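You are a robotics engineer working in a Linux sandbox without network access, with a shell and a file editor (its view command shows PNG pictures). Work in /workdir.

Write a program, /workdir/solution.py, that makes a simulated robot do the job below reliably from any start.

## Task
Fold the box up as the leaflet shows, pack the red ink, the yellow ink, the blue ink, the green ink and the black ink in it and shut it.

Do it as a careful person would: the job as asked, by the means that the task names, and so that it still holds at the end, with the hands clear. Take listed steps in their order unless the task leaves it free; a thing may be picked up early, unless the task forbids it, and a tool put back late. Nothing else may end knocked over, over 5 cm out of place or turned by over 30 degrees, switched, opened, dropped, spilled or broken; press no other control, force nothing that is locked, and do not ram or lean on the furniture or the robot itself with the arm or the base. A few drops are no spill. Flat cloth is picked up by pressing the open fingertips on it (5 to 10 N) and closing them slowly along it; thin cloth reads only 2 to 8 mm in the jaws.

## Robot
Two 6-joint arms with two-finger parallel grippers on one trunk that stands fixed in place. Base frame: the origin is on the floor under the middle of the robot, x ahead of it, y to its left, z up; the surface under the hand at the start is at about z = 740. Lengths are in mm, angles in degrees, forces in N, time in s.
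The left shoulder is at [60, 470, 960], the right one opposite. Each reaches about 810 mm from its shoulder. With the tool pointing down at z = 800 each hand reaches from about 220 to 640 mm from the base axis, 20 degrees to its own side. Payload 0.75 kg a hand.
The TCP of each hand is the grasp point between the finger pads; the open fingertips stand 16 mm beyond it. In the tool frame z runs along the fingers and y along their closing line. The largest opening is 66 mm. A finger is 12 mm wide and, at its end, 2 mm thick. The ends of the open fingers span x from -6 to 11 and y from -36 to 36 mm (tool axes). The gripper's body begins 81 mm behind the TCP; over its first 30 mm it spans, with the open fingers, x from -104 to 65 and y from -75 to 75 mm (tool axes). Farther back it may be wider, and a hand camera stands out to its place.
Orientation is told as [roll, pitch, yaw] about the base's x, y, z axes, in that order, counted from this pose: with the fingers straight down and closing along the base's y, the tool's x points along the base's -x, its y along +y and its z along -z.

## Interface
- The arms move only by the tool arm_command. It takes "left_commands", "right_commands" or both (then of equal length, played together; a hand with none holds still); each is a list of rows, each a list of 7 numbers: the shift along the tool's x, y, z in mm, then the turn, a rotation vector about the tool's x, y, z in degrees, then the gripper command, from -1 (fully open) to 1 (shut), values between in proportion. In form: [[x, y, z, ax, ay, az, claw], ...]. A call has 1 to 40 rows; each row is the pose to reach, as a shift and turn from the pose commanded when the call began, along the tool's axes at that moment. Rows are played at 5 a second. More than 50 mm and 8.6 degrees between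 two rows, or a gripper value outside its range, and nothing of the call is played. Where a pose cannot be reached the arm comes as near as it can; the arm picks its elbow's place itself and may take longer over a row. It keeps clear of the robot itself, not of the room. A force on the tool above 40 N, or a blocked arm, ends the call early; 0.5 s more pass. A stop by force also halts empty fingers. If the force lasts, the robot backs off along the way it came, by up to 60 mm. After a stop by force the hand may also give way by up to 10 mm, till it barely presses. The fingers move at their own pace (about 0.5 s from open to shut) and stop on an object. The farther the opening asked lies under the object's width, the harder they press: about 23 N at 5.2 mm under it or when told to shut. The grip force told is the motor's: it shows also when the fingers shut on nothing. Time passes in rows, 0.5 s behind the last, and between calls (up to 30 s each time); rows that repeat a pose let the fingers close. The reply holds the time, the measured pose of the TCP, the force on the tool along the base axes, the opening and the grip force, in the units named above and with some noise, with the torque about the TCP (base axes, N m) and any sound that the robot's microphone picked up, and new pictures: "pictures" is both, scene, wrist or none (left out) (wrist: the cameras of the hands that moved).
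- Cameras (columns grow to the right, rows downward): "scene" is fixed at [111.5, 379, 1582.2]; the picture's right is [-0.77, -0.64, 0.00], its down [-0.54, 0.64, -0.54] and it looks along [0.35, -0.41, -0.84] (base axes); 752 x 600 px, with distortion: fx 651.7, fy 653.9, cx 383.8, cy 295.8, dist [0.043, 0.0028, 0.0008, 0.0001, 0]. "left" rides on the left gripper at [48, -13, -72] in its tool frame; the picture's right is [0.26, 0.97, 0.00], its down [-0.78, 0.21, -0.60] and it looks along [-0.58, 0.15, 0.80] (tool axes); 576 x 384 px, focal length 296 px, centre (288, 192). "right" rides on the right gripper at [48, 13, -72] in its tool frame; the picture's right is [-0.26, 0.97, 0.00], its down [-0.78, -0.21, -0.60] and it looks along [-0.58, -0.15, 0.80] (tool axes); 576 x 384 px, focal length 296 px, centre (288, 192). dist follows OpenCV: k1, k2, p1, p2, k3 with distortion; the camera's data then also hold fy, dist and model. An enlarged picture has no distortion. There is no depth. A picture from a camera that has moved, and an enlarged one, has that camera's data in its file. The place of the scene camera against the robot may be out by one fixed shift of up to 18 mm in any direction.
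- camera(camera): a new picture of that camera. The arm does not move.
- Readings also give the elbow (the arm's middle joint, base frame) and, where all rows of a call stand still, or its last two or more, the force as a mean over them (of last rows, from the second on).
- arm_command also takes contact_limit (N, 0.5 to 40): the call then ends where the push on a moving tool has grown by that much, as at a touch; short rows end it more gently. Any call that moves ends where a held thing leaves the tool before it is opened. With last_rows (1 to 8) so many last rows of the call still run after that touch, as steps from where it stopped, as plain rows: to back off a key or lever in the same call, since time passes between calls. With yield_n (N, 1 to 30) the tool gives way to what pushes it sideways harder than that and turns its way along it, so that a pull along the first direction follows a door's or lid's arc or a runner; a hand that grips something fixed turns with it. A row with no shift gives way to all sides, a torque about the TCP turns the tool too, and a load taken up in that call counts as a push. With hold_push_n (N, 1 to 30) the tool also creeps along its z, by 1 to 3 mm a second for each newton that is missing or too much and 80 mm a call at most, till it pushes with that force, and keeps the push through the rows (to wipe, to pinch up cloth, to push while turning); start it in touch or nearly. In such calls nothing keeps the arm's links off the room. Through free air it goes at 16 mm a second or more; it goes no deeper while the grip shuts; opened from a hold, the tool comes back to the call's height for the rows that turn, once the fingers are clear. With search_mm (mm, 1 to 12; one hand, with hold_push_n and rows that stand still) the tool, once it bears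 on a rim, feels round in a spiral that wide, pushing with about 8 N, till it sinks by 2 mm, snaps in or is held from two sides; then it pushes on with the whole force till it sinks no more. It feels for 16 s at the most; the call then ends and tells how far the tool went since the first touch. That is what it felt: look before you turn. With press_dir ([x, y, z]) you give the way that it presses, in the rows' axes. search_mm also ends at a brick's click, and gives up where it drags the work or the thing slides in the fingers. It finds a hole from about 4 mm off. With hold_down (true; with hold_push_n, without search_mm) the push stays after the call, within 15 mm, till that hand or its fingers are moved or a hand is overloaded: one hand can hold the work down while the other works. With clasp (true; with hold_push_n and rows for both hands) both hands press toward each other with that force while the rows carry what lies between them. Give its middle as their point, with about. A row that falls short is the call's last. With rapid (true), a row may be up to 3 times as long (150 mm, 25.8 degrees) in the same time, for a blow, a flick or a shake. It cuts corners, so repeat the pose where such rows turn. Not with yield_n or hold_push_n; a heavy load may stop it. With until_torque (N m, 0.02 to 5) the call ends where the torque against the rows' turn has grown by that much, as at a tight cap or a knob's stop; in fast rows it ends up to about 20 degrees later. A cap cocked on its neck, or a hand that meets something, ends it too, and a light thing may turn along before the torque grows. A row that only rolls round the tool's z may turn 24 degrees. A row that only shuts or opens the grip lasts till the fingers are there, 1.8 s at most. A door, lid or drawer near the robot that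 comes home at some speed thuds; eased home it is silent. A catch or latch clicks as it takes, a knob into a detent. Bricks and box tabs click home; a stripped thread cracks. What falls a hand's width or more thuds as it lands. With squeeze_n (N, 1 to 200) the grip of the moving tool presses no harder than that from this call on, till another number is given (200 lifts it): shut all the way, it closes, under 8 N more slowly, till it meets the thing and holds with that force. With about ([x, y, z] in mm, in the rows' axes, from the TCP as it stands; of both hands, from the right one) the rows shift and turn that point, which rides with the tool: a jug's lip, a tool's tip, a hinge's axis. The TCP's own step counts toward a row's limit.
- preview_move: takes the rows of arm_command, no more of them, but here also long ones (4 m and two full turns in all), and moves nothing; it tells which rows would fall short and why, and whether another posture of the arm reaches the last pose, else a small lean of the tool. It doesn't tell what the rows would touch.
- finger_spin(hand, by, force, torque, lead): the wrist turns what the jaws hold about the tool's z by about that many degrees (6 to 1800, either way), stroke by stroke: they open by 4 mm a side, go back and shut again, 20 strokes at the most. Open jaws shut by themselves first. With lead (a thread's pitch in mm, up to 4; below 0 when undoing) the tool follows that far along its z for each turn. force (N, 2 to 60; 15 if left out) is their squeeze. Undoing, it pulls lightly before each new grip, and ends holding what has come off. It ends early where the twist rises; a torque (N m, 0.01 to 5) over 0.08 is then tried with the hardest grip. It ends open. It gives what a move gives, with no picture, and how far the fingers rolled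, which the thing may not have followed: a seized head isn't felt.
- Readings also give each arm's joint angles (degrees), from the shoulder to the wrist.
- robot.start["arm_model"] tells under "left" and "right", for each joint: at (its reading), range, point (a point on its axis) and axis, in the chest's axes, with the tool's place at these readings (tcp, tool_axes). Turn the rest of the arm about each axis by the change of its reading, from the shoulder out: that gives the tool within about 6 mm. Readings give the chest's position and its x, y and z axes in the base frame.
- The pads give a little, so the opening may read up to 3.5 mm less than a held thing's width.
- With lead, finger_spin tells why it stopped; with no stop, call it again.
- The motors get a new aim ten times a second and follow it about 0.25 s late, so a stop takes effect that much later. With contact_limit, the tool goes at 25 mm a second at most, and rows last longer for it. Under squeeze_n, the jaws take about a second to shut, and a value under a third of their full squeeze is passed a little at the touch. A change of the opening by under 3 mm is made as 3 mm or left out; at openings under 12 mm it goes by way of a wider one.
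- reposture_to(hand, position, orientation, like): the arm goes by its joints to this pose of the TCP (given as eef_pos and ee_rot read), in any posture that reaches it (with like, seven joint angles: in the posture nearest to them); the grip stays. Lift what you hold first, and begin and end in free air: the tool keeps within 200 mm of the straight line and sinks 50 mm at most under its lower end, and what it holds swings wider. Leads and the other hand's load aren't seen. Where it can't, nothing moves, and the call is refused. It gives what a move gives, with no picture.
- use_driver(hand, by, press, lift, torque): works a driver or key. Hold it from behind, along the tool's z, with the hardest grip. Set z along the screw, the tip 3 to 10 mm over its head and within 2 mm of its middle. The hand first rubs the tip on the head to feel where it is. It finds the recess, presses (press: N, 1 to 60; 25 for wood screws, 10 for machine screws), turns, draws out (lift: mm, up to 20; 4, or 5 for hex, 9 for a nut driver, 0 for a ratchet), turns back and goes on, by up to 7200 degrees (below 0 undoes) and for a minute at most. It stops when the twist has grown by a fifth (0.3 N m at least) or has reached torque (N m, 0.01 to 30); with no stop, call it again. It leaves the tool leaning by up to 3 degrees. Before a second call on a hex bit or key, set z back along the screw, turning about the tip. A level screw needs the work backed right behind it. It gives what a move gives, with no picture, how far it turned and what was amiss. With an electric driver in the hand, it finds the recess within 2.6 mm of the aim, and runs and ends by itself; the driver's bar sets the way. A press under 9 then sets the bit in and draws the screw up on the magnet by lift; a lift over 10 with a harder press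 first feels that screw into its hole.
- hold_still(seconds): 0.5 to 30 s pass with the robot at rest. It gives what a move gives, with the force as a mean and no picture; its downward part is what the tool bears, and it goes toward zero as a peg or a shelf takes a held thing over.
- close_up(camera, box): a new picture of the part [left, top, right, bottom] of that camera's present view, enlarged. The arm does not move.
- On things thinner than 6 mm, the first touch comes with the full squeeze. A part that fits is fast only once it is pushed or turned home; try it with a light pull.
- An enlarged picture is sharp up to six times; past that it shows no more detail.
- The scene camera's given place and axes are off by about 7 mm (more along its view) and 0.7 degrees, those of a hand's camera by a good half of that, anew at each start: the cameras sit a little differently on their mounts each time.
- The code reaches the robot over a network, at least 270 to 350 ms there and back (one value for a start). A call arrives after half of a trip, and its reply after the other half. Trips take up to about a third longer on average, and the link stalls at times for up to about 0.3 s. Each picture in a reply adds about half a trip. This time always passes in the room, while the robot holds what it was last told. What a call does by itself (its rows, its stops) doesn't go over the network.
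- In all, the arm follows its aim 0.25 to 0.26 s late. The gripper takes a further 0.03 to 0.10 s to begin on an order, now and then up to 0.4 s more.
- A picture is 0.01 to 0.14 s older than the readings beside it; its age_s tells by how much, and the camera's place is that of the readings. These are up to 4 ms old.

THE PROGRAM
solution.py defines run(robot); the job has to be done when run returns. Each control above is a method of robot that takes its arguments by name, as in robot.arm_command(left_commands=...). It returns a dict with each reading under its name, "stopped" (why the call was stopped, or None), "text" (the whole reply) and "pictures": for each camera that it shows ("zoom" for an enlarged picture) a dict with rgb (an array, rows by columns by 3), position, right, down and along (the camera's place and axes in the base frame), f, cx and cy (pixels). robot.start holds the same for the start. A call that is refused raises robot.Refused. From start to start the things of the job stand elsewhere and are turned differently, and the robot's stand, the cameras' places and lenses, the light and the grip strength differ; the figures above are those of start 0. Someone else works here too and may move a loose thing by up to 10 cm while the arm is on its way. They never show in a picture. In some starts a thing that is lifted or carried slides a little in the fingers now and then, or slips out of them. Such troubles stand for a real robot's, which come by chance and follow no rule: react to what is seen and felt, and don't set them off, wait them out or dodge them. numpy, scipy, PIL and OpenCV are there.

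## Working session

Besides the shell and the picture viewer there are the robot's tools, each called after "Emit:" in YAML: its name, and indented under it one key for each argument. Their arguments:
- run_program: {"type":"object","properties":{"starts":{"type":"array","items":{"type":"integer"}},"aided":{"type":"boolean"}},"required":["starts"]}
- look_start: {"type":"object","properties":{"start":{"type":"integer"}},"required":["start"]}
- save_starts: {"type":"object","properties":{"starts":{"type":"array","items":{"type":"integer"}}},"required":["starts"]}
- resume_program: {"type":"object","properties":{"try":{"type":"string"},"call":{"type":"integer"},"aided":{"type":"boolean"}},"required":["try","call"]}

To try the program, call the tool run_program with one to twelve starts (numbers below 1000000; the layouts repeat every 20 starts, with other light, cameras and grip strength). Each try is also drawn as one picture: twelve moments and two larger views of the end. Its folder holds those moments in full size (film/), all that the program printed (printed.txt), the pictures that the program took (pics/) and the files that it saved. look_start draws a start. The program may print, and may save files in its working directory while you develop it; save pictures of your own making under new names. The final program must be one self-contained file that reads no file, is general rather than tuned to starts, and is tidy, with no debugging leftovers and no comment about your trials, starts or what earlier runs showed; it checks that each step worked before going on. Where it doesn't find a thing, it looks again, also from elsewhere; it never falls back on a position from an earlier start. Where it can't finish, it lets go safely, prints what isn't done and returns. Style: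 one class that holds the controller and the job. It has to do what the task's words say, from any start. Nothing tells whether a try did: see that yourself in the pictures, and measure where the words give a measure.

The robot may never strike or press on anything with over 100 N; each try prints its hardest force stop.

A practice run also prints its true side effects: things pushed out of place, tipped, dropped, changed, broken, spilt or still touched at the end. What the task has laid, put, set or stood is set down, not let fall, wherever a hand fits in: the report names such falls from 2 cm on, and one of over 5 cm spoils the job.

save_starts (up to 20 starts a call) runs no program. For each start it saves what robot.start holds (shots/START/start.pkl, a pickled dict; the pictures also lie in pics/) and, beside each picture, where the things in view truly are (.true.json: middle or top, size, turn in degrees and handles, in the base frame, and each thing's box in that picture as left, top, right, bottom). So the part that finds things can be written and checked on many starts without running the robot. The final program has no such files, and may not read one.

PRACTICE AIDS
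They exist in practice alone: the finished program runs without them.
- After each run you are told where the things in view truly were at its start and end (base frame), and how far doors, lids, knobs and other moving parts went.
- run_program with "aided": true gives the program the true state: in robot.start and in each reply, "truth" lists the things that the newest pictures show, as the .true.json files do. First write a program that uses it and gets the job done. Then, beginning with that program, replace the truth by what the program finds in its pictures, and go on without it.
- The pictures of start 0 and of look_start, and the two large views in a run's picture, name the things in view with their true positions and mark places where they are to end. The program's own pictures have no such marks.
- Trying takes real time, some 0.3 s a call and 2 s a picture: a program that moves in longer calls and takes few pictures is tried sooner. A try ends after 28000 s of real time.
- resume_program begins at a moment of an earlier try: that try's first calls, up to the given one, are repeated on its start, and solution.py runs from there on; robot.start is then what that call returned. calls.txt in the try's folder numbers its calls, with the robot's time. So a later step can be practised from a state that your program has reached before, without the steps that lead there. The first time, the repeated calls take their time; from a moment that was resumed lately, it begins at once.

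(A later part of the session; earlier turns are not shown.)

```bash
cd /workdir/dev; cat parts/05_blank*; cat parts/60_fold*
```

```text
# The blank, lying flat. Origin: under the middle of its floor; y runs from the front to the lid.
HALF_OUTLINE = np.array([
    (0, -173.2), (33, -173.2), (34.8, -176.2), (66.3, -176.2), (68, -173.2), (86, -173.2), (89, -126.4), (89, -120.8),
    (93, -120.8), (93, -75.5), (92, -71.5), (92, -69), (95, -69), (95, -128.7), (127.8, -128.7), (138, -109), (138, -69),
    (139.8, -69), (139.8, 69), (138, 69), (138, 104.5), (128, 124.3), (95, 124.3), (95, 69), (91.5, 69), (91.5, 120.9),
    (87.6, 120.9), (87.6, 127), (95, 128.5), (105.5, 136), (117, 150.5), (127.3, 171), (127.3, 232), (87.6, 247),
    (87.6, 254.5), (82.5, 254.5), (70.7, 293.9)])
OUTLINE = np.vstack([HALF_OUTLINE, (HALF_OUTLINE * [-1, 1])[:0:-1]])
SLOTS = [np.array([(a, -63.6), (b, -63.6), (b, -68.2), (a, -68.2)]) for a, b in ((32, 69), (-69, -32))]


def edge_points(polygons, spacing, shortest=8.0):
    """Points along the polygons' sides, on the card's upper face, and the outward normals there."""
    points, normals = [], []
    for polygon in polygons:
        for a, b in zip(polygon, np.roll(polygon, -1, 0)):
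            length = np.linalg.norm(b - a)
            if length >= shortest:
                way = (b - a) / length
                for s in np.linspace(2.5, length - 2.5, max(2, int(length / spacing))):
                    points.append([*(a + way * s), CARD])
                    normals.append([way[1], -way[0], 0.0])
    return np.array(points), np.array(normals)


def mirrored(half):
    return np.vstack([half, (np.array(half) * [-1, 1])[::-1]])


def side_panels(name, s):
    flip = lambda points: (np.array(points, float) * [s, 1])[::s]
    return {
        f"{name} side": ("floor", (91.5 * s, 0), (s, 0), flip([(91.5, -69), (139.8, -69), (139.8, 69), (91.5, 69)])),
        f"{name} front ear": (f"{name} side", (116 * s, -68), (0, -1), flip([(95, -68), (95, -128.7), (127.8, -128.7), (138, -109), (138, -68)])),
        f"{name} back ear": (f"{name} side", (116 * s, 68), (0, 1), flip([(95, 68), (138, 68), (138, 104.5), (128, 124.3), (95, 124.3)])),
        f"{name} wing": ("lid", (86.7 * s, 200), (s, 0), flip([(86.7, 127), (95, 128.5), (105.5, 136), (117, 150.5), (127.3, 171), (127.3, 232), (86.7, 247)])),
    }


# Each panel: its parent, a point on its crease, the way it extends from there, and its outline.
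PANELS = {
    "floor": (None, (0, 0), (1, 0), mirrored([(91.5, -71.5), (91.5, 71.5)])),
    "front wall": ("floor", (0, -71.5), (0, -1), mirrored([(93, -119.6), (93, -71.5)])),
    "wall top": ("front wall", (0, -119.6), (0, -1), mirrored([(89, -126.4), (89, -119.6)])),
    "inner wall": ("wall top", (0, -126.4), (0, -1), mirrored([(33, -173.2), (34.8, -176.2), (66.3, -176.2), (68, -173.2), (86, -173.2), (89, -126.4)])),
    "back wall": ("floor", (0, 71.5), (0, 1), mirrored([(91.5, 71.5), (91.5, 119.5)])),
    "lid": ("back wall", (0, 119.5), (0, 1), mirrored([(86.7, 119.5), (86.7, 253)])),
    "flap": ("lid", (0, 253), (0, 1), mirrored([(82.9, 253), (70.7, 293.9)])),
    **side_panels("near", 1), **side_panels("far", -1)}


def panel_poses(angles):
    """Where each panel lies in the box's frame, for the creases' angles (0 where none is given)."""
    poses = {"floor": np.eye(4)}
    for name, (parent, point, way, _) in PANELS.items():
        if parent:
            poses[name] = poses[parent] @ hinge([*point, CARD / 2], np.cross([*way, 0], UP), angles.get(name, 0.0))
    return poses


def panel_map():
    """The flat blank at one pixel to the millimetre, with each panel's number."""
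    image = np.full((2 * MAP_CENTRE, 2 * MAP_CENTRE), -1, np.int16)
    for number, (_, _, _, outline) in enumerate(PANELS.values()):
        cv2.fillPoly(image, [np.round(outline + MAP_CENTRE).astype(np.int32)], number)
    return image


def panel_edges():
    """Points on all panels' edges, their outward normals, their panels and the creases they lie on (else 0)."""
    rows = []
    for number, (name, (_, _, _, outline)) in enumerate(PANELS.items()):
        points, normals = edge_points([outline] + SLOTS * (name == "floor"), 4.0, 4.5)
        points[:, 2], crease = CARD / 2, np.zeros(len(points), int)
        for other, (child, (parent, point, way, shape)) in enumerate(PANELS.items()):
            if parent and name in (parent, child):
                along = np.array([way[1], way[0]])
                crease[(np.abs((points[:, :2] - point) @ way) < 1.5) & (points[:, :2] @ along > (shape @ along).min())
                       & (points[:, :2] @ along < (shape @ along).max())] = other
        rows.append((points, normals, np.full(len(points), number), crease))
    return [np.concatenate(column) for column in zip(*rows)]


def moved_by(name):
    """The creases that a panel hangs on."""
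    return [name] + moved_by(PANELS[name][0]) if PANELS[name][0] else []


MAP_CENTRE = 300
PANEL_MAP = panel_map()
EDGE_POINTS, EDGE_NORMALS, EDGE_PANELS, EDGE_CREASES = panel_edges()
CREASES = list(PANELS)[1:]
RANGES = {"back wall": (0, 98), "lid": (-11, 100), "front wall": (0, 98)}
HANGS_ON = np.array([[crease in moved_by(name) for crease in CREASES] for name in PANELS])
SIDES, ENDS = {1: "near", -1: "far"}, {1: "back", -1: "front"}
# The angles of the tray's creases once the tabs are in their slots.
LOCKED = {"front wall": 90.0, "wall top": 82.0, "inner wall": 98.0, "near side": 89.0, "far side": 89.0, "near front ear": 90.0, "far front ear": 90.0}

# The left hand's ways in bending and rolling the front wall: these creases' angles, its lean, opening and push,
# its gap to the card, and how far along the inner wall it bears.
ROLL = ("front wall", "wall top", "inner wall")
BENDING = ((54, 3, 2, 42, 16, 1, 4, 22), (60, 11, 7, 40, 16, 6, 3, 20), (60, 26, 10, 38, 16, 8, 3, 19), (60, 42, 12, 36, 16, 8, 3, 19),
           (60, 60, 14, 34, 16, 8, 2, 19))
ROLLING = ((56, 40, 7, 30, 38, 1, 3), (64, 52, 10, 28, 42, 2, 3), (68, 66, 12, 25, 48, 4, 2), (73, 80, 13, 22, 54, 5, 1),
           (81, 90, 16, 18, 54, 5), (84, 94, 35, 12, 48, 6), (86, 94, 58, 6, 40, 6))
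# And on from there till it pinches the wall: its inner fingertip's y and z, its opening, lean and force.
PINCHING = ((-44, 21, 32, 3, (0, -2, 0)), (-39, 14, 37, 0, (0, 2, -3)), (-39, 7, 37, 0, (0, 0, -1)), (-48, 7, 28, 0, (0, -3, 0)),
            (-56, 7, 19, 0, (0, -2, 0)), (-64, 7, 2))
# The pots' places in the box.
SEATS = ((42, 28), (-42, 28), (42, -26), (-42, -26), (0, 1))

    # ---------------------------------------------------------------- folding the tray

    def scoop(self, hand, name, station, width, attitude, top, prying, setting, sway=0.0):
        """Pries a flat panel off the table with one finger, bends it past its place and lets the crease set.

        `prying` tells how far the panel is lifted by its edge before the finger goes under it, and the push on that edge."""
        _, origin, way, _ = PANELS[name]
        frame = pose(np.column_stack([[*way, 0], np.cross(UP, [*way, 0]), UP]), [*np.where(np.abs(way) > 0, origin, station), 0])
        lever, radius, (pry, push) = 2.0 + 150.0 / width, width - 15, prying

        def point(x, z, push=0.0, lift=0.0):
            leaning = turn(frame[:3, 1], sway * ramp(z, 60.0, 85.0))
            return self.at(pose(leaning, apply(frame, [x, 0, z])) @ attitude, FULL_OPEN, frame[:3, :3] @ [-push, 0, lift])

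        def arc(distance, angle, inward=0.0, onward=0.0):
            c, s = np.cos(np.radians(angle)), np.sin(np.radians(angle))
            return point(distance * c, low + distance * s, inward * c + onward * s, onward * c - inward * s)

        self.travel(hand, point(width + 14, 50).pose, FULL_OPEN)
        self.check_box()
        self.move(hand, point(width + 9, 8), point(width + 9, 0, lift=-2), step=9)
        low = (inverse(self.box) @ self.where(hand) @ inverse(attitude))[2, 3]
        self.trace(hand, "down", frame, attitude)
        if self.angles.get(name, 0.0) < 12:
            self.move(hand, point(width + 9, low, 2, -3), point(width - 1, low, 4, -3), point(width - 1, low, push, -3), step=3)
            self.trace(hand, "in", frame, attitude)
            self.move(hand, *[arc(width - 1, a, push, min(lever, 0.5 * a)) for a in np.linspace(0, pry, int(pry / 2.2))], step=6)
            self.trace(hand, "pried", frame, attitude)
            self.wait(1.5)
            self.move(hand, arc(width, pry - 2), arc(width + 10, pry - 6), point(width + 8, 8), point(width + 8, low + 1), step=9)
            self.trace(hand, "popped", frame, attitude)
        self.move(hand, point(width - 4, low + 1, 1), point(width - 5, low + 1, 4), step=5)
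        self.trace(hand, "under", frame, attitude)
        self.move(hand, *[arc(np.interp(a, [0, 50], [width - 6, radius]), a, np.interp(a, [30, 70, 105, 130], [5, 0, 0, 4]),
                              lever * np.interp(a, [70, 130], [1, 1.6])) for a in np.linspace(7, top, int(top / 7))], step=12)
        self.trace(hand, "top", frame, attitude)
        self.wait(setting)
        self.move(hand, *[arc(radius, a) for a in np.linspace(top, 90, 5)], point(0.8 * radius, radius + 4), point(0.9 * radius, radius + 37), step=14)
        self.move(hand, self.rise(hand, 130))

    def fold_side(self, side):
        """Stands a side up with the right hand while the left holds the floor down."""
        name, spot = SIDES[side] + " side", (-4, -52)
        self.stand_by()
        if self.holding["left"] == spot and not self.lies_at(name, 8.0):
            self.slide(["left"], self.station(name), 13.0)
            self.let_go("left")
            self.find_box()
        self.bring(name)
        if not self.holding["left"]:
            self.stand_by()
        self.hold("left", spot, facing(108, 50), (7 * side, 0, -22), 48.0)
        if side < 0:
            self.scoop("right", name, 30, 48.3, scooping((-1, 0), 15), 148, (26, 13), 15)
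        else:
            self.scoop("right", name, 42, 48.3, scooping((1, 0), 14, 3, 15), 142, (26, 13), 15)
        self.find_box(name)

    def hold_for_ears(self, side):
        spot = (-30, -160) if side > 0 else (45, -160)
        self.bring("near side" if side > 0 else "far ears")
        if self.holding["left"] != spot:
            self.stand_by()
        self.hold("left", spot, facing(80, 50, -90), (0, 0, -16))

    def fold_ear(self, side, end):
        """Sweeps an ear round into the box with a fingertip of the right hand, low down, and lets the crease set.

        A back ear is bent further than a front one: if it sprang back over the crease, it would jam the back wall."""
        wall, ear = SIDES[side] + " side", f"{SIDES[side]} {ENDS[end]} ear"
        finger, start, top = 1 if side < 0 < end else -1, self.angles.get(ear, 0.0), 149.0 if end > 0 else 140.0

        def point(angle, push=0.0, gap=0.0, lift=0.0):
            panel = panel_poses({wall: np.interp(angle, [0, 70], [min(self.angles[wall], 82), 76]), ear: angle})[ear]
            facing_panel, opening = panel_poses({wall: 80.0, ear: np.clip(angle, 15, 125)})[ear], np.interp(angle, [120, 149], [34, 20])
            attitude = pose(facing_panel[:3, :3]) @ aim([0, 0, 0], [-side, 0, 0.1], [0, 0, finger]) @ shift(y=finger * opening / 2)
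            touch = self.at(shift(*apply(panel, [side * (104.0 + lift), end * 112.0, -gap - 1.0])) @ attitude, opening, push * panel[:3, 2])
            return touch._replace(pose=self.within_reach("right", touch.pose)) if lift else touch

        self.hold_for_ears(side)
        self.travel("right", point(start, gap=20, lift=60).pose, 34.0, 110)
        self.check_box()
        self.move("right", point(start, gap=20, lift=50), point(start, gap=18, lift=5), point(start, gap=2),
                  *[point(a, 3) for a in np.linspace(10, 40, 4) if a > start], step=10)
        self.move("right", *[point(a, 3) for a in np.linspace(50, top, 10) if a > start], step=12)
        self.trace("right", "ear")
        self.wait(SETTING_TIME)
        self.move("right", *[point(a) for a in np.linspace(top - 15, 85, 4)], point(85, gap=14), point(85, gap=14, lift=60), step=16)
        self.move("right", self.rise("right", 130))
        self.find_box(ear, wall)

    def nudge_side(self, side):
        """Pushes a side upright, so that it comes to rest as high as its crease lets it."""
        attitude = scooping((side, 0), 12)
        self.hold_for_ears(side)
        self.travel("right", self.box @ shift(side * 128, 0, 36) @ attitude, FULL_OPEN)
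        self.move("right", self.at(shift(side * 91, 0, 36) @ attitude, None, (-3 * side, 0, 0)), step=8)
        self.trace("right", "nudged")
        self.wait(2)
        self.move("right", self.at(shift(side * 115, 0, 36) @ attitude), self.rise("right", 120), step=12)
        self.find_box(SIDES[side] + " side")

    def wait_in_front(self):
        self.travel("left", self.box @ shift(0, -200, 150) @ facing(90, 60), FULL_OPEN)

    def hold_for_front(self, station):
        """Holds the floor down with the right hand, at a station."""
        if self.holding["right"] != (0, 20):
            self.wait_in_front()
        self.hold("right", (0, 20), facing(270, 48, 90), (0, 0, -12))
        if not self.lies_at(station, 20.0):
            self.slide(["right"], self.station(station))

    def raise_front(self):
        """Scoops the front wall up with the left hand."""
        if self.angles.get("front wall", 0.0) < 5:
            self.bring("front wall")
        self.hold_for_front("front wall")
        self.lean_on("right", (0, -4, -18))
        self.scoop("left", "front wall", 0, 101.7, scooping((0, -1), 17), 88, (34, 8), SETTING_TIME, 18)
        self.angles.update({name: max(self.angles.get(name, 0.0), bend) for name, bend in (("wall top", 9.0), ("inner wall", 5.0))})
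        self.find_box("front wall")

    def straddle(self, y, z, opening, lean=0.0, force=(0.0, 0.0, 0.0), tilt=0.0):
        """A waypoint for the left hand astride the front wall, from the place of its inner fingertip."""
        return self.at(shift(48, y, z) @ scooping((0, -1), lean, tilt, opening=opening) @ shift(y=opening), opening, force)

    def jaws(self, wall, top, inner, lean, opening, push=0.0, gap=0.0, along=30.0):
        """A waypoint with the left hand's inner fingertip on the inner wall, for the three creases' angles."""
        panel = panel_poses(dict(zip(ROLL, (wall, top, inner))))["inner wall"]
        return self.straddle(*apply(panel, [0, -127.0 - along, -gap])[1:], opening, lean, push * panel[:3, 2])

    def meet_inner_wall(self, lean, opening):
        """Brings the left hand's inner fingertip up to the inner wall, as that stands now."""
        near = lambda: self.jaws(*[self.angles.get(name, 0.0) for name in ROLL], lean, opening, 0, 8, 28)
        self.travel("left", shift(y=30) @ near().pose, opening, 140)
        self.check_box()
        self.move("left", near(), step=8)

    def crease_wall_top(self):
        """Bends the front wall at its top. One finger of the right hand holds the floor down, and the other backs the wall."""
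        if not self.lies_at("roll", 20.0):
            self.hold_for_front("roll")
        self.wait_in_front()
        self.hold("right", (0, -65), facing(270, 38, 90) @ shift(y=18), (0, -3, -6), 36.0)
        self.meet_inner_wall(42, 16)
        self.move("left", *[self.jaws(*w) for w in BENDING if w[1] > self.angles.get("wall top", 0.0)], step=6)
        self.trace("left", "bent")
        self.wait(SETTING_TIME)
        self.move("left", self.jaws(55, 30, 5, 34, 16, 0, 4, 22), self.jaws(44, 25, 5, 34, 16, 0, 20), self.rise("left", 130), step=10)
        self.angles.update({"wall top": 32.0, "inner wall": 4.0})
        self.find_box("wall top")
        # A flat fingertip digs into the card and would lift the box; shut and steep, it comes free.
        self.move("right", self.target("right"), self.at(shift(0, -65, 5) @ facing(270, 72, 90), 0.0), step=8)
        self.wait(1)

    def roll_front(self):
        """Rolls the front wall over the ears between the left hand's fingers and wipes it down till its tabs click."""
        self.hold_for_front("roll")
        self.lean_on("right", (0, -4, -18))
        way = [w for w in ROLLING if sum(w[:3]) > sum(self.angles.get(name, 0.0) for name in ROLL) + 8 or w[0] > 82]
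        self.meet_inner_wall(*way[0][3:5])
        self.move("left", *[self.jaws(*w) for w in way], step=6)
        self.trace("left", "rolled")
        # The outer finger keeps the box from sliding forward while the right hand makes room.
        self.move("left", self.straddle(-51, 22, 25, 3, (0, -4, -3)), step=4)
        attitude, self.holding["right"] = facing(275, 48, 90), (0, 62)
        self.move("right", self.target("right"), *[self.at(shift(0, y, z) @ attitude) for y, z in ((40, 15), (62, 12), (62, 5))],
                  self.at(shift(0, 62, 5) @ attitude, None, (0, 0, -9)), step=10)
        self.wipe_tabs_home()
        if not self.clicks:
            self.lean_on("right", (0, 0, -9))
            self.move("left", self.straddle(-12, 14, FULL_OPEN), step=5)
            self.holding["left"] = "astride"
            self.angles.update(zip(ROLL, (50.0, 38.0, 60.0)))
        self.let_go("left")
        self.let_go("right")
        self.find_box("front wall", *([] if self.clicks else ["inner wall"]))
        if self.angles["front wall"] < 80:
            self.clicks, self.set_creases = 0, set()

    def wipe_tabs_home(self):
        """Pinches the rolled wall and wipes its inner side down, harder each time, till both tabs have clicked."""
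        self.holding["left"], grasp = "wall", [self.straddle(*w) for w in PINCHING]
        for tilt in (0, 12, 12, 12):
            with suppress(Stopped):
                self.move("left", *grasp, step=5)
                self.lean_on("right", (0, 0, -3))
                self.wait(1)
                self.trace("left", "pinched")
                if self.reading["left_opening"] > 18:
                    return
                for force in (10, 16, 22):
                    if self.clicks < 2:
                        self.move("left", self.straddle(-67, 5, 2, 0, (0, -5, -force), tilt))
                        self.wait(1)
                        self.trace("left", f"wiped {force}")
            if self.clicks < 2 and tilt:
                self.press_wall_top()
            if self.clicks < 2:
                self.move("left", *[self.straddle(*w, tilt=tilt) for w in ((-67, 5, 2), (-58, 7, 20))], self.straddle(-58, 14, 20, tilt=12), step=5)
            if self.clicks >= 2:
                return
            if "left" in self.adrift:
                self.anchor("left")
            grasp = [self.straddle(-66, 14, 2, tilt=12)]

    def press_wall_top(self):
        """Presses the pinched wall down with the right hand, for the ears may hold its top too high for the tabs."""
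        back, y = self.target("right"), apply(inverse(self.box), self.where("left")[:3, 3])[1] - 1.0
        over = lambda z, force=0.0: self.at(shift(-60, y, z) @ facing(298, 45, 90), None, (0, 0, -force))
        way = [back, shift(z=66) @ back, over(74), over(58)]
        self.lean_on("left", (0, 0, -8))
        self.move("right", *way, step=12)
        with suppress(Stopped):
            for force in (12, 19, 26):
                if self.clicks < 2:
                    self.move("right", over(53, force))
                    self.wait(1)
                    self.trace("right", f"pressed {force}")
        self.move("right", *way[::-1], step=12)
```

```bash
cd /workdir/dev; cat parts/00_head* parts/10_arm*; cat x_common.py; cat x_roll.py | tail -n 30
```

```text
"""Folds a roll-end mailer box from its flat blank, packs five ink pots in it and shuts it."""
from collections import Counter, namedtuple
from contextlib import suppress
from itertools import product

import cv2
import numpy as np
from scipy.ndimage import gaussian_filter, map_coordinates
from scipy.optimize import least_squares, minimize
from scipy.spatial import cKDTree
from scipy.spatial.transform import Rotation

HANDS = ("left", "right")
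OTHER = {"left": "right", "right": "left"}
UP = np.array([0.0, 0.0, 1.0])

# Arm: link lengths (mm); joint limits, how far a pose may ask for more, the easy range, and the lag that friction causes (degrees).
UPPER_ARM = np.array([59.55, 0.0, 300.0])
FOREARM = 300.0
WRIST_TO_TCP = 199.7
JOINT_LOW = np.array([-170.0, -100.0, 16.0, -171.0, -101.0, -171.0])
JOINT_HIGH = np.array([170.0, 68.0, 174.0, 171.0, 122.0, 171.0])
JOINT_SLACK = np.array([0.0, 0.0, 0.0, 0.0, 0.0, 20.0])
EASY_LOW = np.array([-165.0, -95.0, 36.0, -105.0, 14.0, -166.0])
EASY_HIGH = np.array([165.0, 67.0, 169.0, 105.0, 117.0, 166.0])
JOINT_SIGN = {"left": np.array([-1, 1, 1, -1, 1, -1]), "right": np.ones(6)}
JOINT_LAG = np.array([0.13, 0.44, 0.3, 0.14, 0.27, 0.13])
JOINT_STIFFNESS = np.array([200.0, 240.0, 300.0, 150.0, 200.0, 20.0])
NOMINAL_TOOL = np.array([[1, 0, 0, 2.3], [0, 1, 0, 0], [0, 0, 1, 16.0], [0, 0, 0, 1]])
FULL_OPEN = 66.0
CARD = 3.0
POT_RADIUS, POT_HEIGHT = 21.0, 21.0
# How high a pot is carried: over the other pots, and over the box's walls.
LOW_CARRY, HIGH_CARRY = 36.0, 68.0
SETTING_TIME = 7.0
LEAFLET_LEAN = 25.0
# The table's colour as logarithms of red, green and blue over green.
TABLE_TINT = np.array([-0.16, 0.0, -0.13])
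# The part of the table in the arms' reach, as a grid of points.
MAP_STEP = 2.0
TABLE_MAP = np.stack(np.meshgrid(np.arange(180, 760, MAP_STEP), np.arange(-420, 420, MAP_STEP), 0.0, indexing="ij"), -1)[:, :, 0]
INKS = ("red", "yellow", "blue", "green", "black")
# Where a hand looks at the blank from: swivel, dip, roll and distance.
BLANK_LOOKOUTS = ((0, 70, 0, 230), (35, 55, 60, 170), (-40, 60, -70, 170), (0, 45, 100, 150), (20, 75, -100, 130), (-25, 50, 20, 120))
# Where a hand looks for the pots and the leaflet from: x, y and the azimuth of its fingers.
TABLE_LOOKOUTS = (("left", 430, 90, -70), ("left", 480, 200, -20), ("left", 400, -60, -80), ("left", 330, 150, -110), ("right", 440, -130, 60))
# Where the box's floor lies for each stage of the work, so that both arms reach what they need.
STATIONS = {"far side": (360, -180), "near side": (424, -175), "far ears": (355, -205), "front wall": (345, -185),
            "roll": (340, -100), "lid": (365, -80)}

# A pose of the fingertips, with the opening to have there and the force to push with.
Waypoint = namedtuple("Waypoint", "pose opening force", defaults=(None, (0.0, 0.0, 0.0)))


def unit(v):
    v = np.asarray(v, float)
    return v / np.linalg.norm(v)


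def turn(axis, degrees):
    """Rotation matrix about an axis (0, 1, 2 or a vector)."""
    x, y, z = np.eye(3)[axis] if np.isscalar(axis) else unit(axis)
    cross = np.array([[0, -z, y], [z, 0, -x], [-y, x, 0]])
    a = np.radians(degrees)
    return np.eye(3) + np.sin(a) * cross + (1 - np.cos(a)) * cross @ cross


def pose(rotation=None, position=(0, 0, 0)):
    m = np.eye(4)
    if rotation is not None:
        m[:3, :3] = rotation
    m[:3, 3] = position
    return m


def shift(x=0.0, y=0.0, z=0.0):
    return pose(None, (x, y, z))


def small_pose(v):
    """Pose from a shift (mm) and a rotation vector (degrees)."""
    return pose(Rotation.from_rotvec(v[3:6], degrees=True).as_matrix(), v[:3])


def hinge(point, axis, degrees):
    r = turn(axis, degrees)
    return pose(r, np.asarray(point) - r @ point)


def inverse(m):
    return pose(m[:3, :3].T, -m[:3, :3].T @ m[:3, 3])


def apply(m, points):
    return np.asarray(points, float) @ m[:3, :3].T + m[:3, 3]


def rotation_vector(r):
    return Rotation.from_matrix(r[:3, :3]).as_rotvec(degrees=True)


def blend(a, b, s):
    r = Rotation.from_rotvec(s * rotation_vector(inverse(a) @ b), degrees=True).as_matrix()
    return pose(a[:3, :3] @ r, a[:3, 3] + s * (b[:3, 3] - a[:3, 3]))


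def aim(position, along, closing):
    """Hand pose from the fingertips' place, the way they point and their closing line."""
    z = unit(along)
    y = unit(np.asarray(closing, float) - z * (z @ closing))
    return pose(np.column_stack([np.cross(y, z), y, z]), position)


def heading(azimuth, dip):
    """Unit vector at an azimuth, pointing down by dip degrees."""
    a, d = np.radians([azimuth, dip])
    return np.array([np.cos(a) * np.cos(d), np.sin(a) * np.cos(d), -np.sin(d)])


def facing(azimuth, dip, roll=0.0):
    """Hand attitude with the fingers along a heading; without roll they close along a level line."""
    return aim([0, 0, 0], heading(azimuth, dip), heading(azimuth + 90, 0)) @ pose(turn(2, roll))


def scooping(way, lean, tilt=0.0, twist=0.0, opening=FULL_OPEN):
    """Hand pose with one open fingertip at the origin, its inner face turned against `way` and up by `lean`."""
    inward = -turn(2, twist) @ [*way, 0.0]
    face = turn(np.cross(inward, UP), lean) @ inward
    along = turn(face, tilt) @ turn(np.cross(inward, UP), lean) @ -UP
    return aim([0, 0, 0], along, -face) @ shift(y=-opening / 2)


def block(low, high, spacing=8.0):
    """Points that fill a block."""
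    axes = [np.linspace(a, b, 2 + int(abs(b - a) / spacing)) for a, b in zip(low, high)]
    return np.stack(np.meshgrid(*axes), -1).reshape(-1, 3)


def hand_shape(opening):
    """Points on the fingers and the body of a hand, from the point between the fingertips."""
    fingers = [(x, side * (opening / 2 + y), -back) for side in (-1, 1) for back in np.arange(0, 76, 4.0)
               for x in np.linspace(-4.8 - 0.34 * back, 4.8 + 0.3 * back, 3 + int(back / 12)) for y in (0.09 * back, 2.7 + 0.31 * back)]
    return np.vstack([fingers, block((-24, -75, -125), (20, 75, -97), 14), block((-22, -opening / 2 - 22, -97), (20, opening / 2 + 22, -75), 14),
                      block((-107, -24, -152), (-60, 24, -108), 16), block((20, -25, -110), (64, 25, -84), 14), block((-32, -36, -235), (28, 36, -150), 20)])


def clearance(tree, hand_pose, shape, enough):
    """How far a hand stays from the points of a search tree, up to `enough` mm."""
    return min(tree.query(apply(hand_pose, shape), distance_upper_bound=enough)[0].min(), enough)


def ramp(value, low, high):
    return np.clip((value - low) / (high - low), 0, 1)


def correlation(a, b):
    a, b = a - a.mean(), b - b.mean()
    return a @ b / np.sqrt((a @ a) * (b @ b) + 1e-9)


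def yaw_of(m):
    return np.degrees(np.arctan2(m[1, 0], m[0, 0]))


def wrap(degrees):
    return (degrees + 180.0) % 360.0 - 180.0


class GiveUp(Exception):
    """A step cannot be finished."""


class OutOfReach(GiveUp):
    """A planned pose lies outside the arm's range."""


class Stopped(GiveUp):
    """The robot ended a move early."""


class InkBoxPacker:
    """The controller of both arms and the job."""

    def __init__(self, robot):
        self.robot = robot
        self.reading = robot.start
        chest = np.array(robot.start["chest position"])
        self.shoulder = {h: chest + robot.start["arm_model"][h]["point"][1] for h in HANDS}
        self.offset = {h: np.zeros(6) for h in HANDS}
        self.tool = {h: NOMINAL_TOOL for h in HANDS}
        self.mount = {h: inverse(self.read_tcp(h)) @ self.camera_pose(robot.start["pictures"][h]) for h in HANDS}
        self.command, self.adrift = {h: self.read_tcp(h) for h in HANDS}, set()
        self.goal = {h: self.read_joints(h) for h in HANDS}
        self.lead = {h: np.zeros(6) for h in HANDS}
        self.force = {h: np.zeros(3) for h in HANDS}
        self.opening = {h: FULL_OPEN for h in HANDS}
        self.scene = {k: v for k, v in robot.start["pictures"]["scene"].items() if k != "rgb"}
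        self.scene_pose = self.camera_pose(self.scene)
        self.balance = {camera: (0.02, np.zeros(3, np.float32)) for camera in (*HANDS, "scene")}
        self.table, self.leaflet = 740.0, (560.0, 160.0)
        self.box, self.angles, self.set_creases = None, {}, set()
        self.holding, self.wall_grip = {h: None for h in HANDS}, None
        self.inks, self.packed, self.clicks, self.tries = {}, set(), 0, Counter()
        self.bare = np.zeros(TABLE_MAP.shape[:2], np.uint8)

    # ---------------------------------------------------------------- kinematics

    def read_tcp(self, hand):
        r = Rotation.from_euler("xyz", self.reading[hand + "_ee_rot"], degrees=True).as_matrix()
        return pose(r @ np.diag([-1.0, 1.0, -1.0]), self.reading[hand + "_eef_pos"])

    def read_joints(self, hand):
        coarse = np.array(self.reading[hand + "_joint angles"])[[0, 1, 3, 4, 5, 6]] * JOINT_SIGN[hand]
        fine = self.solve_joints(hand, self.read_tcp(hand), coarse)
        return fine if fine is not None and np.abs(fine - coarse).max() < 0.5 else coarse

    def links(self, hand, q):
        """Elbow, wrist and the pose of the TCP for the joint angles q."""
        r = turn(2, q[0]) @ turn(1, q[1])
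        elbow = self.shoulder[hand] + r @ UPPER_ARM
        r = r @ turn(1, q[2])
        wrist = elbow + FOREARM * r[:, 2]
        r = r @ turn(2, q[3]) @ turn(1, q[4]) @ turn(2, q[5])
        return elbow, wrist, pose(r, wrist + WRIST_TO_TCP * r[:, 2])

    def solve_joints(self, hand, tcp, near):
        """The joint angles nearest to `near` that give this TCP pose, or None."""
        w = tcp[:3, 3] - WRIST_TO_TCP * tcp[:3, 2] - self.shoulder[hand]
        span, upper = np.linalg.norm(w), np.linalg.norm(UPPER_ARM)
        if not 60.0 < span < upper + FOREARM:
            return None
        waist = np.degrees(np.arctan2(w[1], w[0]))
        lean = np.arctan2(np.hypot(w[0], w[1]), w[2])
        first = lean - np.arccos((upper**2 + span**2 - FOREARM**2) / (2 * upper * span))
        second = np.degrees(lean + np.arccos((FOREARM**2 + span**2 - upper**2) / (2 * FOREARM * span)))
        first = np.degrees(first - np.arctan2(UPPER_ARM[0], UPPER_ARM[2]))
        r = (turn(2, waist) @ turn(1, second)).T @ tcp[:3, :3]
        wrist = np.degrees([np.arctan2(r[1, 2], r[0, 2]), np.arccos(np.clip(r[2, 2], -1, 1)),
                            np.arctan2(r[2, 1], -r[2, 0])])
        options = [near[3:] + wrap(o - near[3:]) for o in (wrist, wrist * [1, -1, 1] + [180, 0, 180])]
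        return np.r_[waist, first, second - first, min(options, key=lambda o: np.abs(o - near[3:]).sum())]

    def outward(self, hand, point):
        """The azimuth from a shoulder to a point."""
        return np.degrees(np.arctan2(*(point - self.shoulder[hand])[1::-1]))

    def hand_at(self, hand, q):
        """True pose of the point between the fingertips for the joint readings q."""
        return self.links(hand, q + self.offset[hand])[2] @ self.tool[hand]

    def joints_for(self, hand, target, near):
        q = self.solve_joints(hand, target @ inverse(self.tool[hand]), near + self.offset[hand])
        if q is not None:
            q = q - self.offset[hand]
            allowed = np.clip(q, JOINT_LOW, JOINT_HIGH)
            if np.all(np.abs(q - allowed) <= JOINT_SLACK):
                return allowed
        raise OutOfReach(f"the {hand} hand cannot reach {np.round(target[:3, 3])}")

    def where(self, hand):
        return self.hand_at(hand, self.read_joints(hand))

    def target(self, hand):
        return self.hand_at(hand, self.goal[hand])

    def give(self, hand, q):
        """How far the joints sag under the arm's weight, and how far friction makes them lag (degrees)."""
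        elbow, wrist, tcp = self.links(hand, q)
        outward = heading(q[0], 0.0)
        load = outward @ (elbow - self.shoulder[hand] + 0.62 * (wrist - elbow) + 0.1 * (tcp[:3, 3] - wrist)) / 1000.0
        return np.array([0, 0.19 + 3.14 * load, 0.34, 0, 0.07, 0]), JOINT_LAG + [0, 1.87 * max(load, 0.0), 0, 0, 0, 0]

    def strain(self, hand, q, force):
        """How far the joints' aims must lie beyond q for the fingertips to push with this force."""
        elbow, wrist, _ = self.links(hand, q)
        r, axes = np.eye(3), []
        for axis, angle in zip((2, 1, 1, 2, 1, 2), q):
            axes.append(r[:, axis])
            r = r @ turn(axis, angle)
        levers = (self.hand_at(hand, q)[:3, 3] - np.array([self.shoulder[hand]] * 2 + [elbow] + [wrist] * 3)) / 1000.0
        return np.degrees((np.cross(axes, levers) @ force) / JOINT_STIFFNESS)

    # ---------------------------------------------------------------- motion

    def plan(self, hand, waypoints, step):
        """Rows of (joint angles, opening, force) along straight lines through the waypoints."""
        q, opening, force = self.goal[hand], self.opening[hand], self.force[hand]
        here, rows = self.hand_at(hand, q), []
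        for point in waypoints:
            point = point if isinstance(point, Waypoint) else Waypoint(point)
            wider = 0.0 if point.opening is None else point.opening - opening
            harder = np.asarray(point.force, float) - force
            way = inverse(here) @ point.pose
            count = int(np.ceil(max(np.linalg.norm(way[:3, 3]) / step, np.linalg.norm(rotation_vector(way)) / min(5.5, 0.5 * step),
                                    np.linalg.norm(harder) / 6.0, 0.5)))
            for s in np.arange(1, count + 1) / count:
                q = self.joints_for(hand, blend(here, point.pose, s), q)
                rows.append((q, opening + s * wider, force + s * harder))
            here, (_, opening, force) = point.pose, rows[-1]
        return rows

    def plan_swing(self, hand, target, opening=None):
        """Rows straight through joint space to the target, for long moves in free air."""
        start, end, count = self.goal[hand], self.posture(hand, target), 1
        while True:
            qs = [start + (end - start) * i / count for i in range(count + 1)]
            tcps = [self.links(hand, q)[2] for q in qs]
            ways = [inverse(a) @ b for a, b in zip(tcps, tcps[1:])]
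            excess = max(max(np.linalg.norm(w[:3, 3]) / 28.0, np.linalg.norm(rotation_vector(w)) / 6.0) for w in ways)
            excess = max(excess, np.abs(end - start).max() / count / 10.0)
            if excess <= 1.0:
                return [(q, self.opening[hand] if opening is None else opening, np.zeros(3)) for q in qs[1:]]
            count = max(count + 1, int(count * excess))

    def posture(self, hand, target):
        """Joint angles for a pose, with the wrist bent downward."""
        q = self.solve_joints(hand, target @ inverse(self.tool[hand]), np.array([0, 0, 0, 0, 90.0, 0]))
        if q is None:
            raise OutOfReach(f"the {hand} hand cannot reach {np.round(target[:3, 3])}")
        if q[4] < 0:
            q[3:] = wrap(q[3:] * [1, -1, 1] + [180, 0, 180])
        return self.joints_for(hand, target, q)

    def play(self, plans, **options):
        """Plays planned rows, with each joint aimed ahead by its sag, lag and strain."""
        count = max(len(rows) for rows in plans.values())
        plans = {h: rows + rows[-1:] * (count - len(rows)) for h, rows in plans.items()}
        for first in range(0, count, 40):
            commands = {}
            for hand, rows in plans.items():
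                origin, commands[hand + "_commands"] = inverse(self.command[hand]), []
                for q, opening, force in rows[first:first + 40]:
                    sag, lag = self.give(hand, q)
                    aimed = q + self.strain(hand, q, force)
                    change = aimed - self.goal[hand] - self.strain(hand, self.goal[hand], self.force[hand])
                    self.lead[hand] = np.clip(self.lead[hand] + 3.0 * change, -lag, lag)
                    self.goal[hand], self.opening[hand], self.force[hand] = q, opening, force
                    wanted = self.links(hand, aimed + self.lead[hand] - sag)[2]
                    way = inverse(self.command[hand]) @ wanted
                    length = max(1.0, np.linalg.norm(way[:3, 3]) / 46.0, np.linalg.norm(rotation_vector(way)) / 8.0)
                    self.command[hand] = blend(self.command[hand], wanted, 1.0 / length)
                    row = origin @ self.command[hand]
                    claw = float(np.clip(1.0 - 2.0 * opening / FULL_OPEN, -1.0, 1.0))
                    commands[hand + "_commands"].append([*map(float, row[:3, 3]), *map(float, rotation_vector(row)), claw])
            self.note(self.robot.arm_command(**commands, **options))
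            if self.reading["stopped"] or "short by" in self.reading["text"]:
                for hand in HANDS:
                    self.goal[hand], self.command[hand], self.force[hand] = self.read_joints(hand), self.read_tcp(hand), np.zeros(3)
                self.adrift = set(HANDS)
                raise Stopped(self.reading["stopped"] or "a row fell short")

    def move(self, hand, *waypoints, step=24.0, **options):
        return self.play({hand: self.plan(hand, waypoints, step)}, **options)

    def swing(self, hand, target, opening=None):
        return self.play({hand: self.plan_swing(hand, target, opening)})

    def glide(self, hand, places, target):
        """Takes the fingertips through places to a pose, with the wrist's joints turning evenly all the way."""
        start, end = self.goal[hand], self.posture(hand, target)
        path = np.array([self.target(hand)[:3, 3], *places, target[:3, 3]])
        lengths = np.r_[0.0, np.cumsum(np.linalg.norm(np.diff(path, axis=0), axis=1))]
        count, rows = 1 + int(max(lengths[-1] / 16.0, np.abs(end - start).max() / 4.5)), []
        for s in np.arange(1, count + 1) / count:
            q, place = start + s * (end - start), [np.interp(s * lengths[-1], lengths, column) for column in path.T]
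            q[:3] = least_squares(lambda arm: self.hand_at(hand, np.r_[arm, q[3:]])[:3, 3] - place, q[:3], bounds=(JOINT_LOW[:3], JOINT_HIGH[:3])).x
            rows.append((q, self.opening[hand], np.zeros(3)))
        return self.play({hand: rows})

    def grip(self, hand, opening, rows=3, **options):
        return self.play({hand: [(self.goal[hand], opening, self.force[hand])] * rows}, **options)

    def wait(self, seconds):
        self.note(self.robot.hold_still(seconds=seconds))

    def note(self, reply):
        """Keeps a reply's readings, and takes the tray as locked once its tabs are heard to click."""
        self.reading = reply
        clicks = sum(line.count("click") for line in reply["text"].splitlines() if line.startswith("heard"))
        if clicks and self.holding["left"] == "wall":
            self.clicks, self.set_creases = self.clicks + clicks, set(LOCKED)
            self.angles.update(LOCKED)

    def anchor(self, hand):
        """Sends the arm to its goal as an absolute pose, so that the pose which rows count from is known."""
        q = self.goal[hand] - self.give(hand, self.goal[hand])[0]
        self.command[hand], self.lead[hand] = self.links(hand, q)[2], np.zeros(6)
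        angles = Rotation.from_matrix(self.command[hand][:3, :3] @ np.diag([-1.0, 1.0, -1.0])).as_euler("xyz", degrees=True)
        self.note(self.robot.reposture_to(hand=hand, position=self.command[hand][:3, 3].tolist(), orientation=angles.tolist(),
                                          like=np.insert(q * JOINT_SIGN[hand], 2, 0.0).tolist()))
        self.adrift.discard(hand)

    def within_reach(self, hand, target):
        """The pose, drawn toward the shoulder as far as the arm needs it to be."""
        wrist = apply(target @ inverse(self.tool[hand]), [0, 0, -WRIST_TO_TCP]) - self.shoulder[hand]
        excess = np.hypot(*wrist[:2]) - np.sqrt(max(592.0**2 - wrist[2] ** 2, 1.0))
        return shift(*(-max(excess, 0.0) * unit(wrist[:2]))) @ target

    def at_ease(self, hand, target):
        """Whether the arm reaches a pose with room to spare and with its wrist well bent."""
        try:
            q = self.posture(hand, target)
        except OutOfReach:
            return False
        return np.all(q > EASY_LOW) and np.all(q < EASY_HIGH)

    def raised(self, hand, target, height):
        """The pose lifted to a height over the table."""
        lift = self.table + height - target[2, 3]
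        return self.within_reach(hand, shift(z=lift) @ target) if lift > 0 else target

    def rise(self, hand, height):
        return Waypoint(self.raised(hand, self.target(hand), height))

    def travel(self, hand, target, opening=None, height=120.0):
        """Takes a hand up, over and down to a pose."""
        self.let_go(hand)
        if self.target(hand)[2, 3] < self.table + height - 10:
            self.move(hand, self.rise(hand, height))
        if hand in self.adrift:
            self.anchor(hand)
        self.swing(hand, self.raised(hand, target, height), opening)
        if self.table + height > target[2, 3] + 1:
            self.move(hand, target)
        self.check_arrival(hand)

    def check_arrival(self, hand):
        """Makes sure that a hand in free air is where it was sent."""
        for _ in range(2):
            if np.linalg.norm((self.where(hand) - self.target(hand))[:3, 3]) < 12.0:
                return
            self.wait(1)
        raise GiveUp(f"the {hand} hand has not arrived")

    def park(self, hand):
        """Takes a hand out to its own side, clear of the work."""
        target = shift(330, np.sign(self.shoulder[hand][1]) * 430, self.table + 260) @ facing(0, 90)
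        if np.linalg.norm(self.target(hand)[:3, 3] - target[:3, 3]) > 30:
            self.travel(hand, target, FULL_OPEN, 190)
def fine(s, cut=True):
    s.fix = shift(*(s.box[:3, 3] - s.true_box()[:3, 3]))
    def line(note):
        B = s.true_box(); A = s.true_angles(); d = inverse(s.box) @ B; W = inverse(B) @ s.where('left'); o = s.reading['left_opening']
        tips = [apply(W, [0, k * o / 2, 0])[1:] for k in (1, -1)]; tips.sort(key=lambda t: -t[0]); R = (inverse(B) @ s.where('right'))[:3, 3]
        print('  ', s.robot.n, note, 'in', tips[0].round().astype(int), 'out', tips[1].round().astype(int), 'F', (B[:3, :3].T @ s.reading['left_force'])[1:].round().astype(int), 'op%.0f/%.0f' % (o, s.reading['left_finger_force']),
              '| %.0f %.0f %.0f |' % tuple(A.get(n, -1) for n in ROLL), 'sides %.0f %.0f ears %.0f %.0f' % tuple(A.get(n, -1) for n in ('near side', 'far side', 'near front ear', 'far front ear')),
              'd(%.0f %.0f %.0f)' % (d[0, 3], d[1, 3], yaw_of(d)), 'tilt', s.robot.truth['box']['tilt'], 'R', R[1:].round().astype(int), round((B[:3, :3].T @ s.reading['right_force'])[2]))
    def move(hand, *w, **k):
        low = s.holding['right'] and (hand == 'right' or s.target('left')[2, 3] < 740 + 75)
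        for part in ([(p,) for p in w] if cut and low and hand == 'left' else [w]):
            try: Dev.move(s, hand, *part, **k)
            finally:
                if low: line(hand[0])
    s.move = move; s.line = line; s.trace = lambda *a, **k: None
def fine(s, cut=True):
    s.fix = shift(*(s.box[:3, 3] - s.true_box()[:3, 3]))
    def line(note):
        B = s.true_box(); A = s.true_angles(); d = inverse(s.box) @ B; W = inverse(B) @ s.where('left'); o = s.reading['left_opening']
        tips = [apply(W, [0, k * o / 2, 0])[1:] for k in (1, -1)]; tips.sort(key=lambda t: -t[0]); R = (inverse(B) @ s.where('right'))[:3, 3]
        print('  ', s.robot.n, note, 'in', tips[0].round().astype(int), 'out', tips[1].round().astype(int), 'F', (B[:3, :3].T @ s.reading['left_force'])[1:].round().astype(int), 'op%.0f/%.0f' % (o, s.reading['left_finger_force']),
              '| %.0f %.0f %.0f |' % tuple(A.get(n, -1) for n in ROLL), 'sides %.0f %.0f ears %.0f %.0f' % tuple(A.get(n, -1) for n in ('near side', 'far side', 'near front ear', 'far front ear')),
              'd(%.0f %.0f %.0f)' % (d[0, 3], d[1, 3], yaw_of(d)), 'tilt', s.robot.truth['box']['tilt'], 'R', R[1:].round().astype(int), round((B[:3, :3].T @ s.reading['right_force'])[2]))
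    def move(hand, *w, **k):
        low = s.holding['right'] and (hand == 'right' or s.target('left')[2, 3] < 740 + 75)
        for part in ([(p,) for p in w] if cut and low and hand == 'left' else [w]):
            try: Dev.move(s, hand, *part, **k)
            finally:
                if low: line(hand[0])
    s.move = move; s.line = line; s.trace = lambda *a, **k: None
def experiment(s):
    fine(s, False)
    m = s.move; new = PINCHING; first = [True]
    def move(hand, *w, **k):
        if first[0] and hand == 'left' and k.get('step') == 4: first[0] = False; return
        return m(hand, *w, **k)
    s.move = move
    globals()['PINCHING'] = ((-44, 21, 40, 3, (0, -2, 0)), (-39, 14, 40, 0, (0, 2, -3)), (-39, 7, 40, 0, (0, 0, -1)), (-48, 7, 30, 0, (0, -3, 0)), (-56, 7, 19, 0, (0, -2, 0)), (-64, 7, 2))
    s.roll_front()
    globals()['PINCHING'] = new
    if not s.set_creases: s.roll_front()
```

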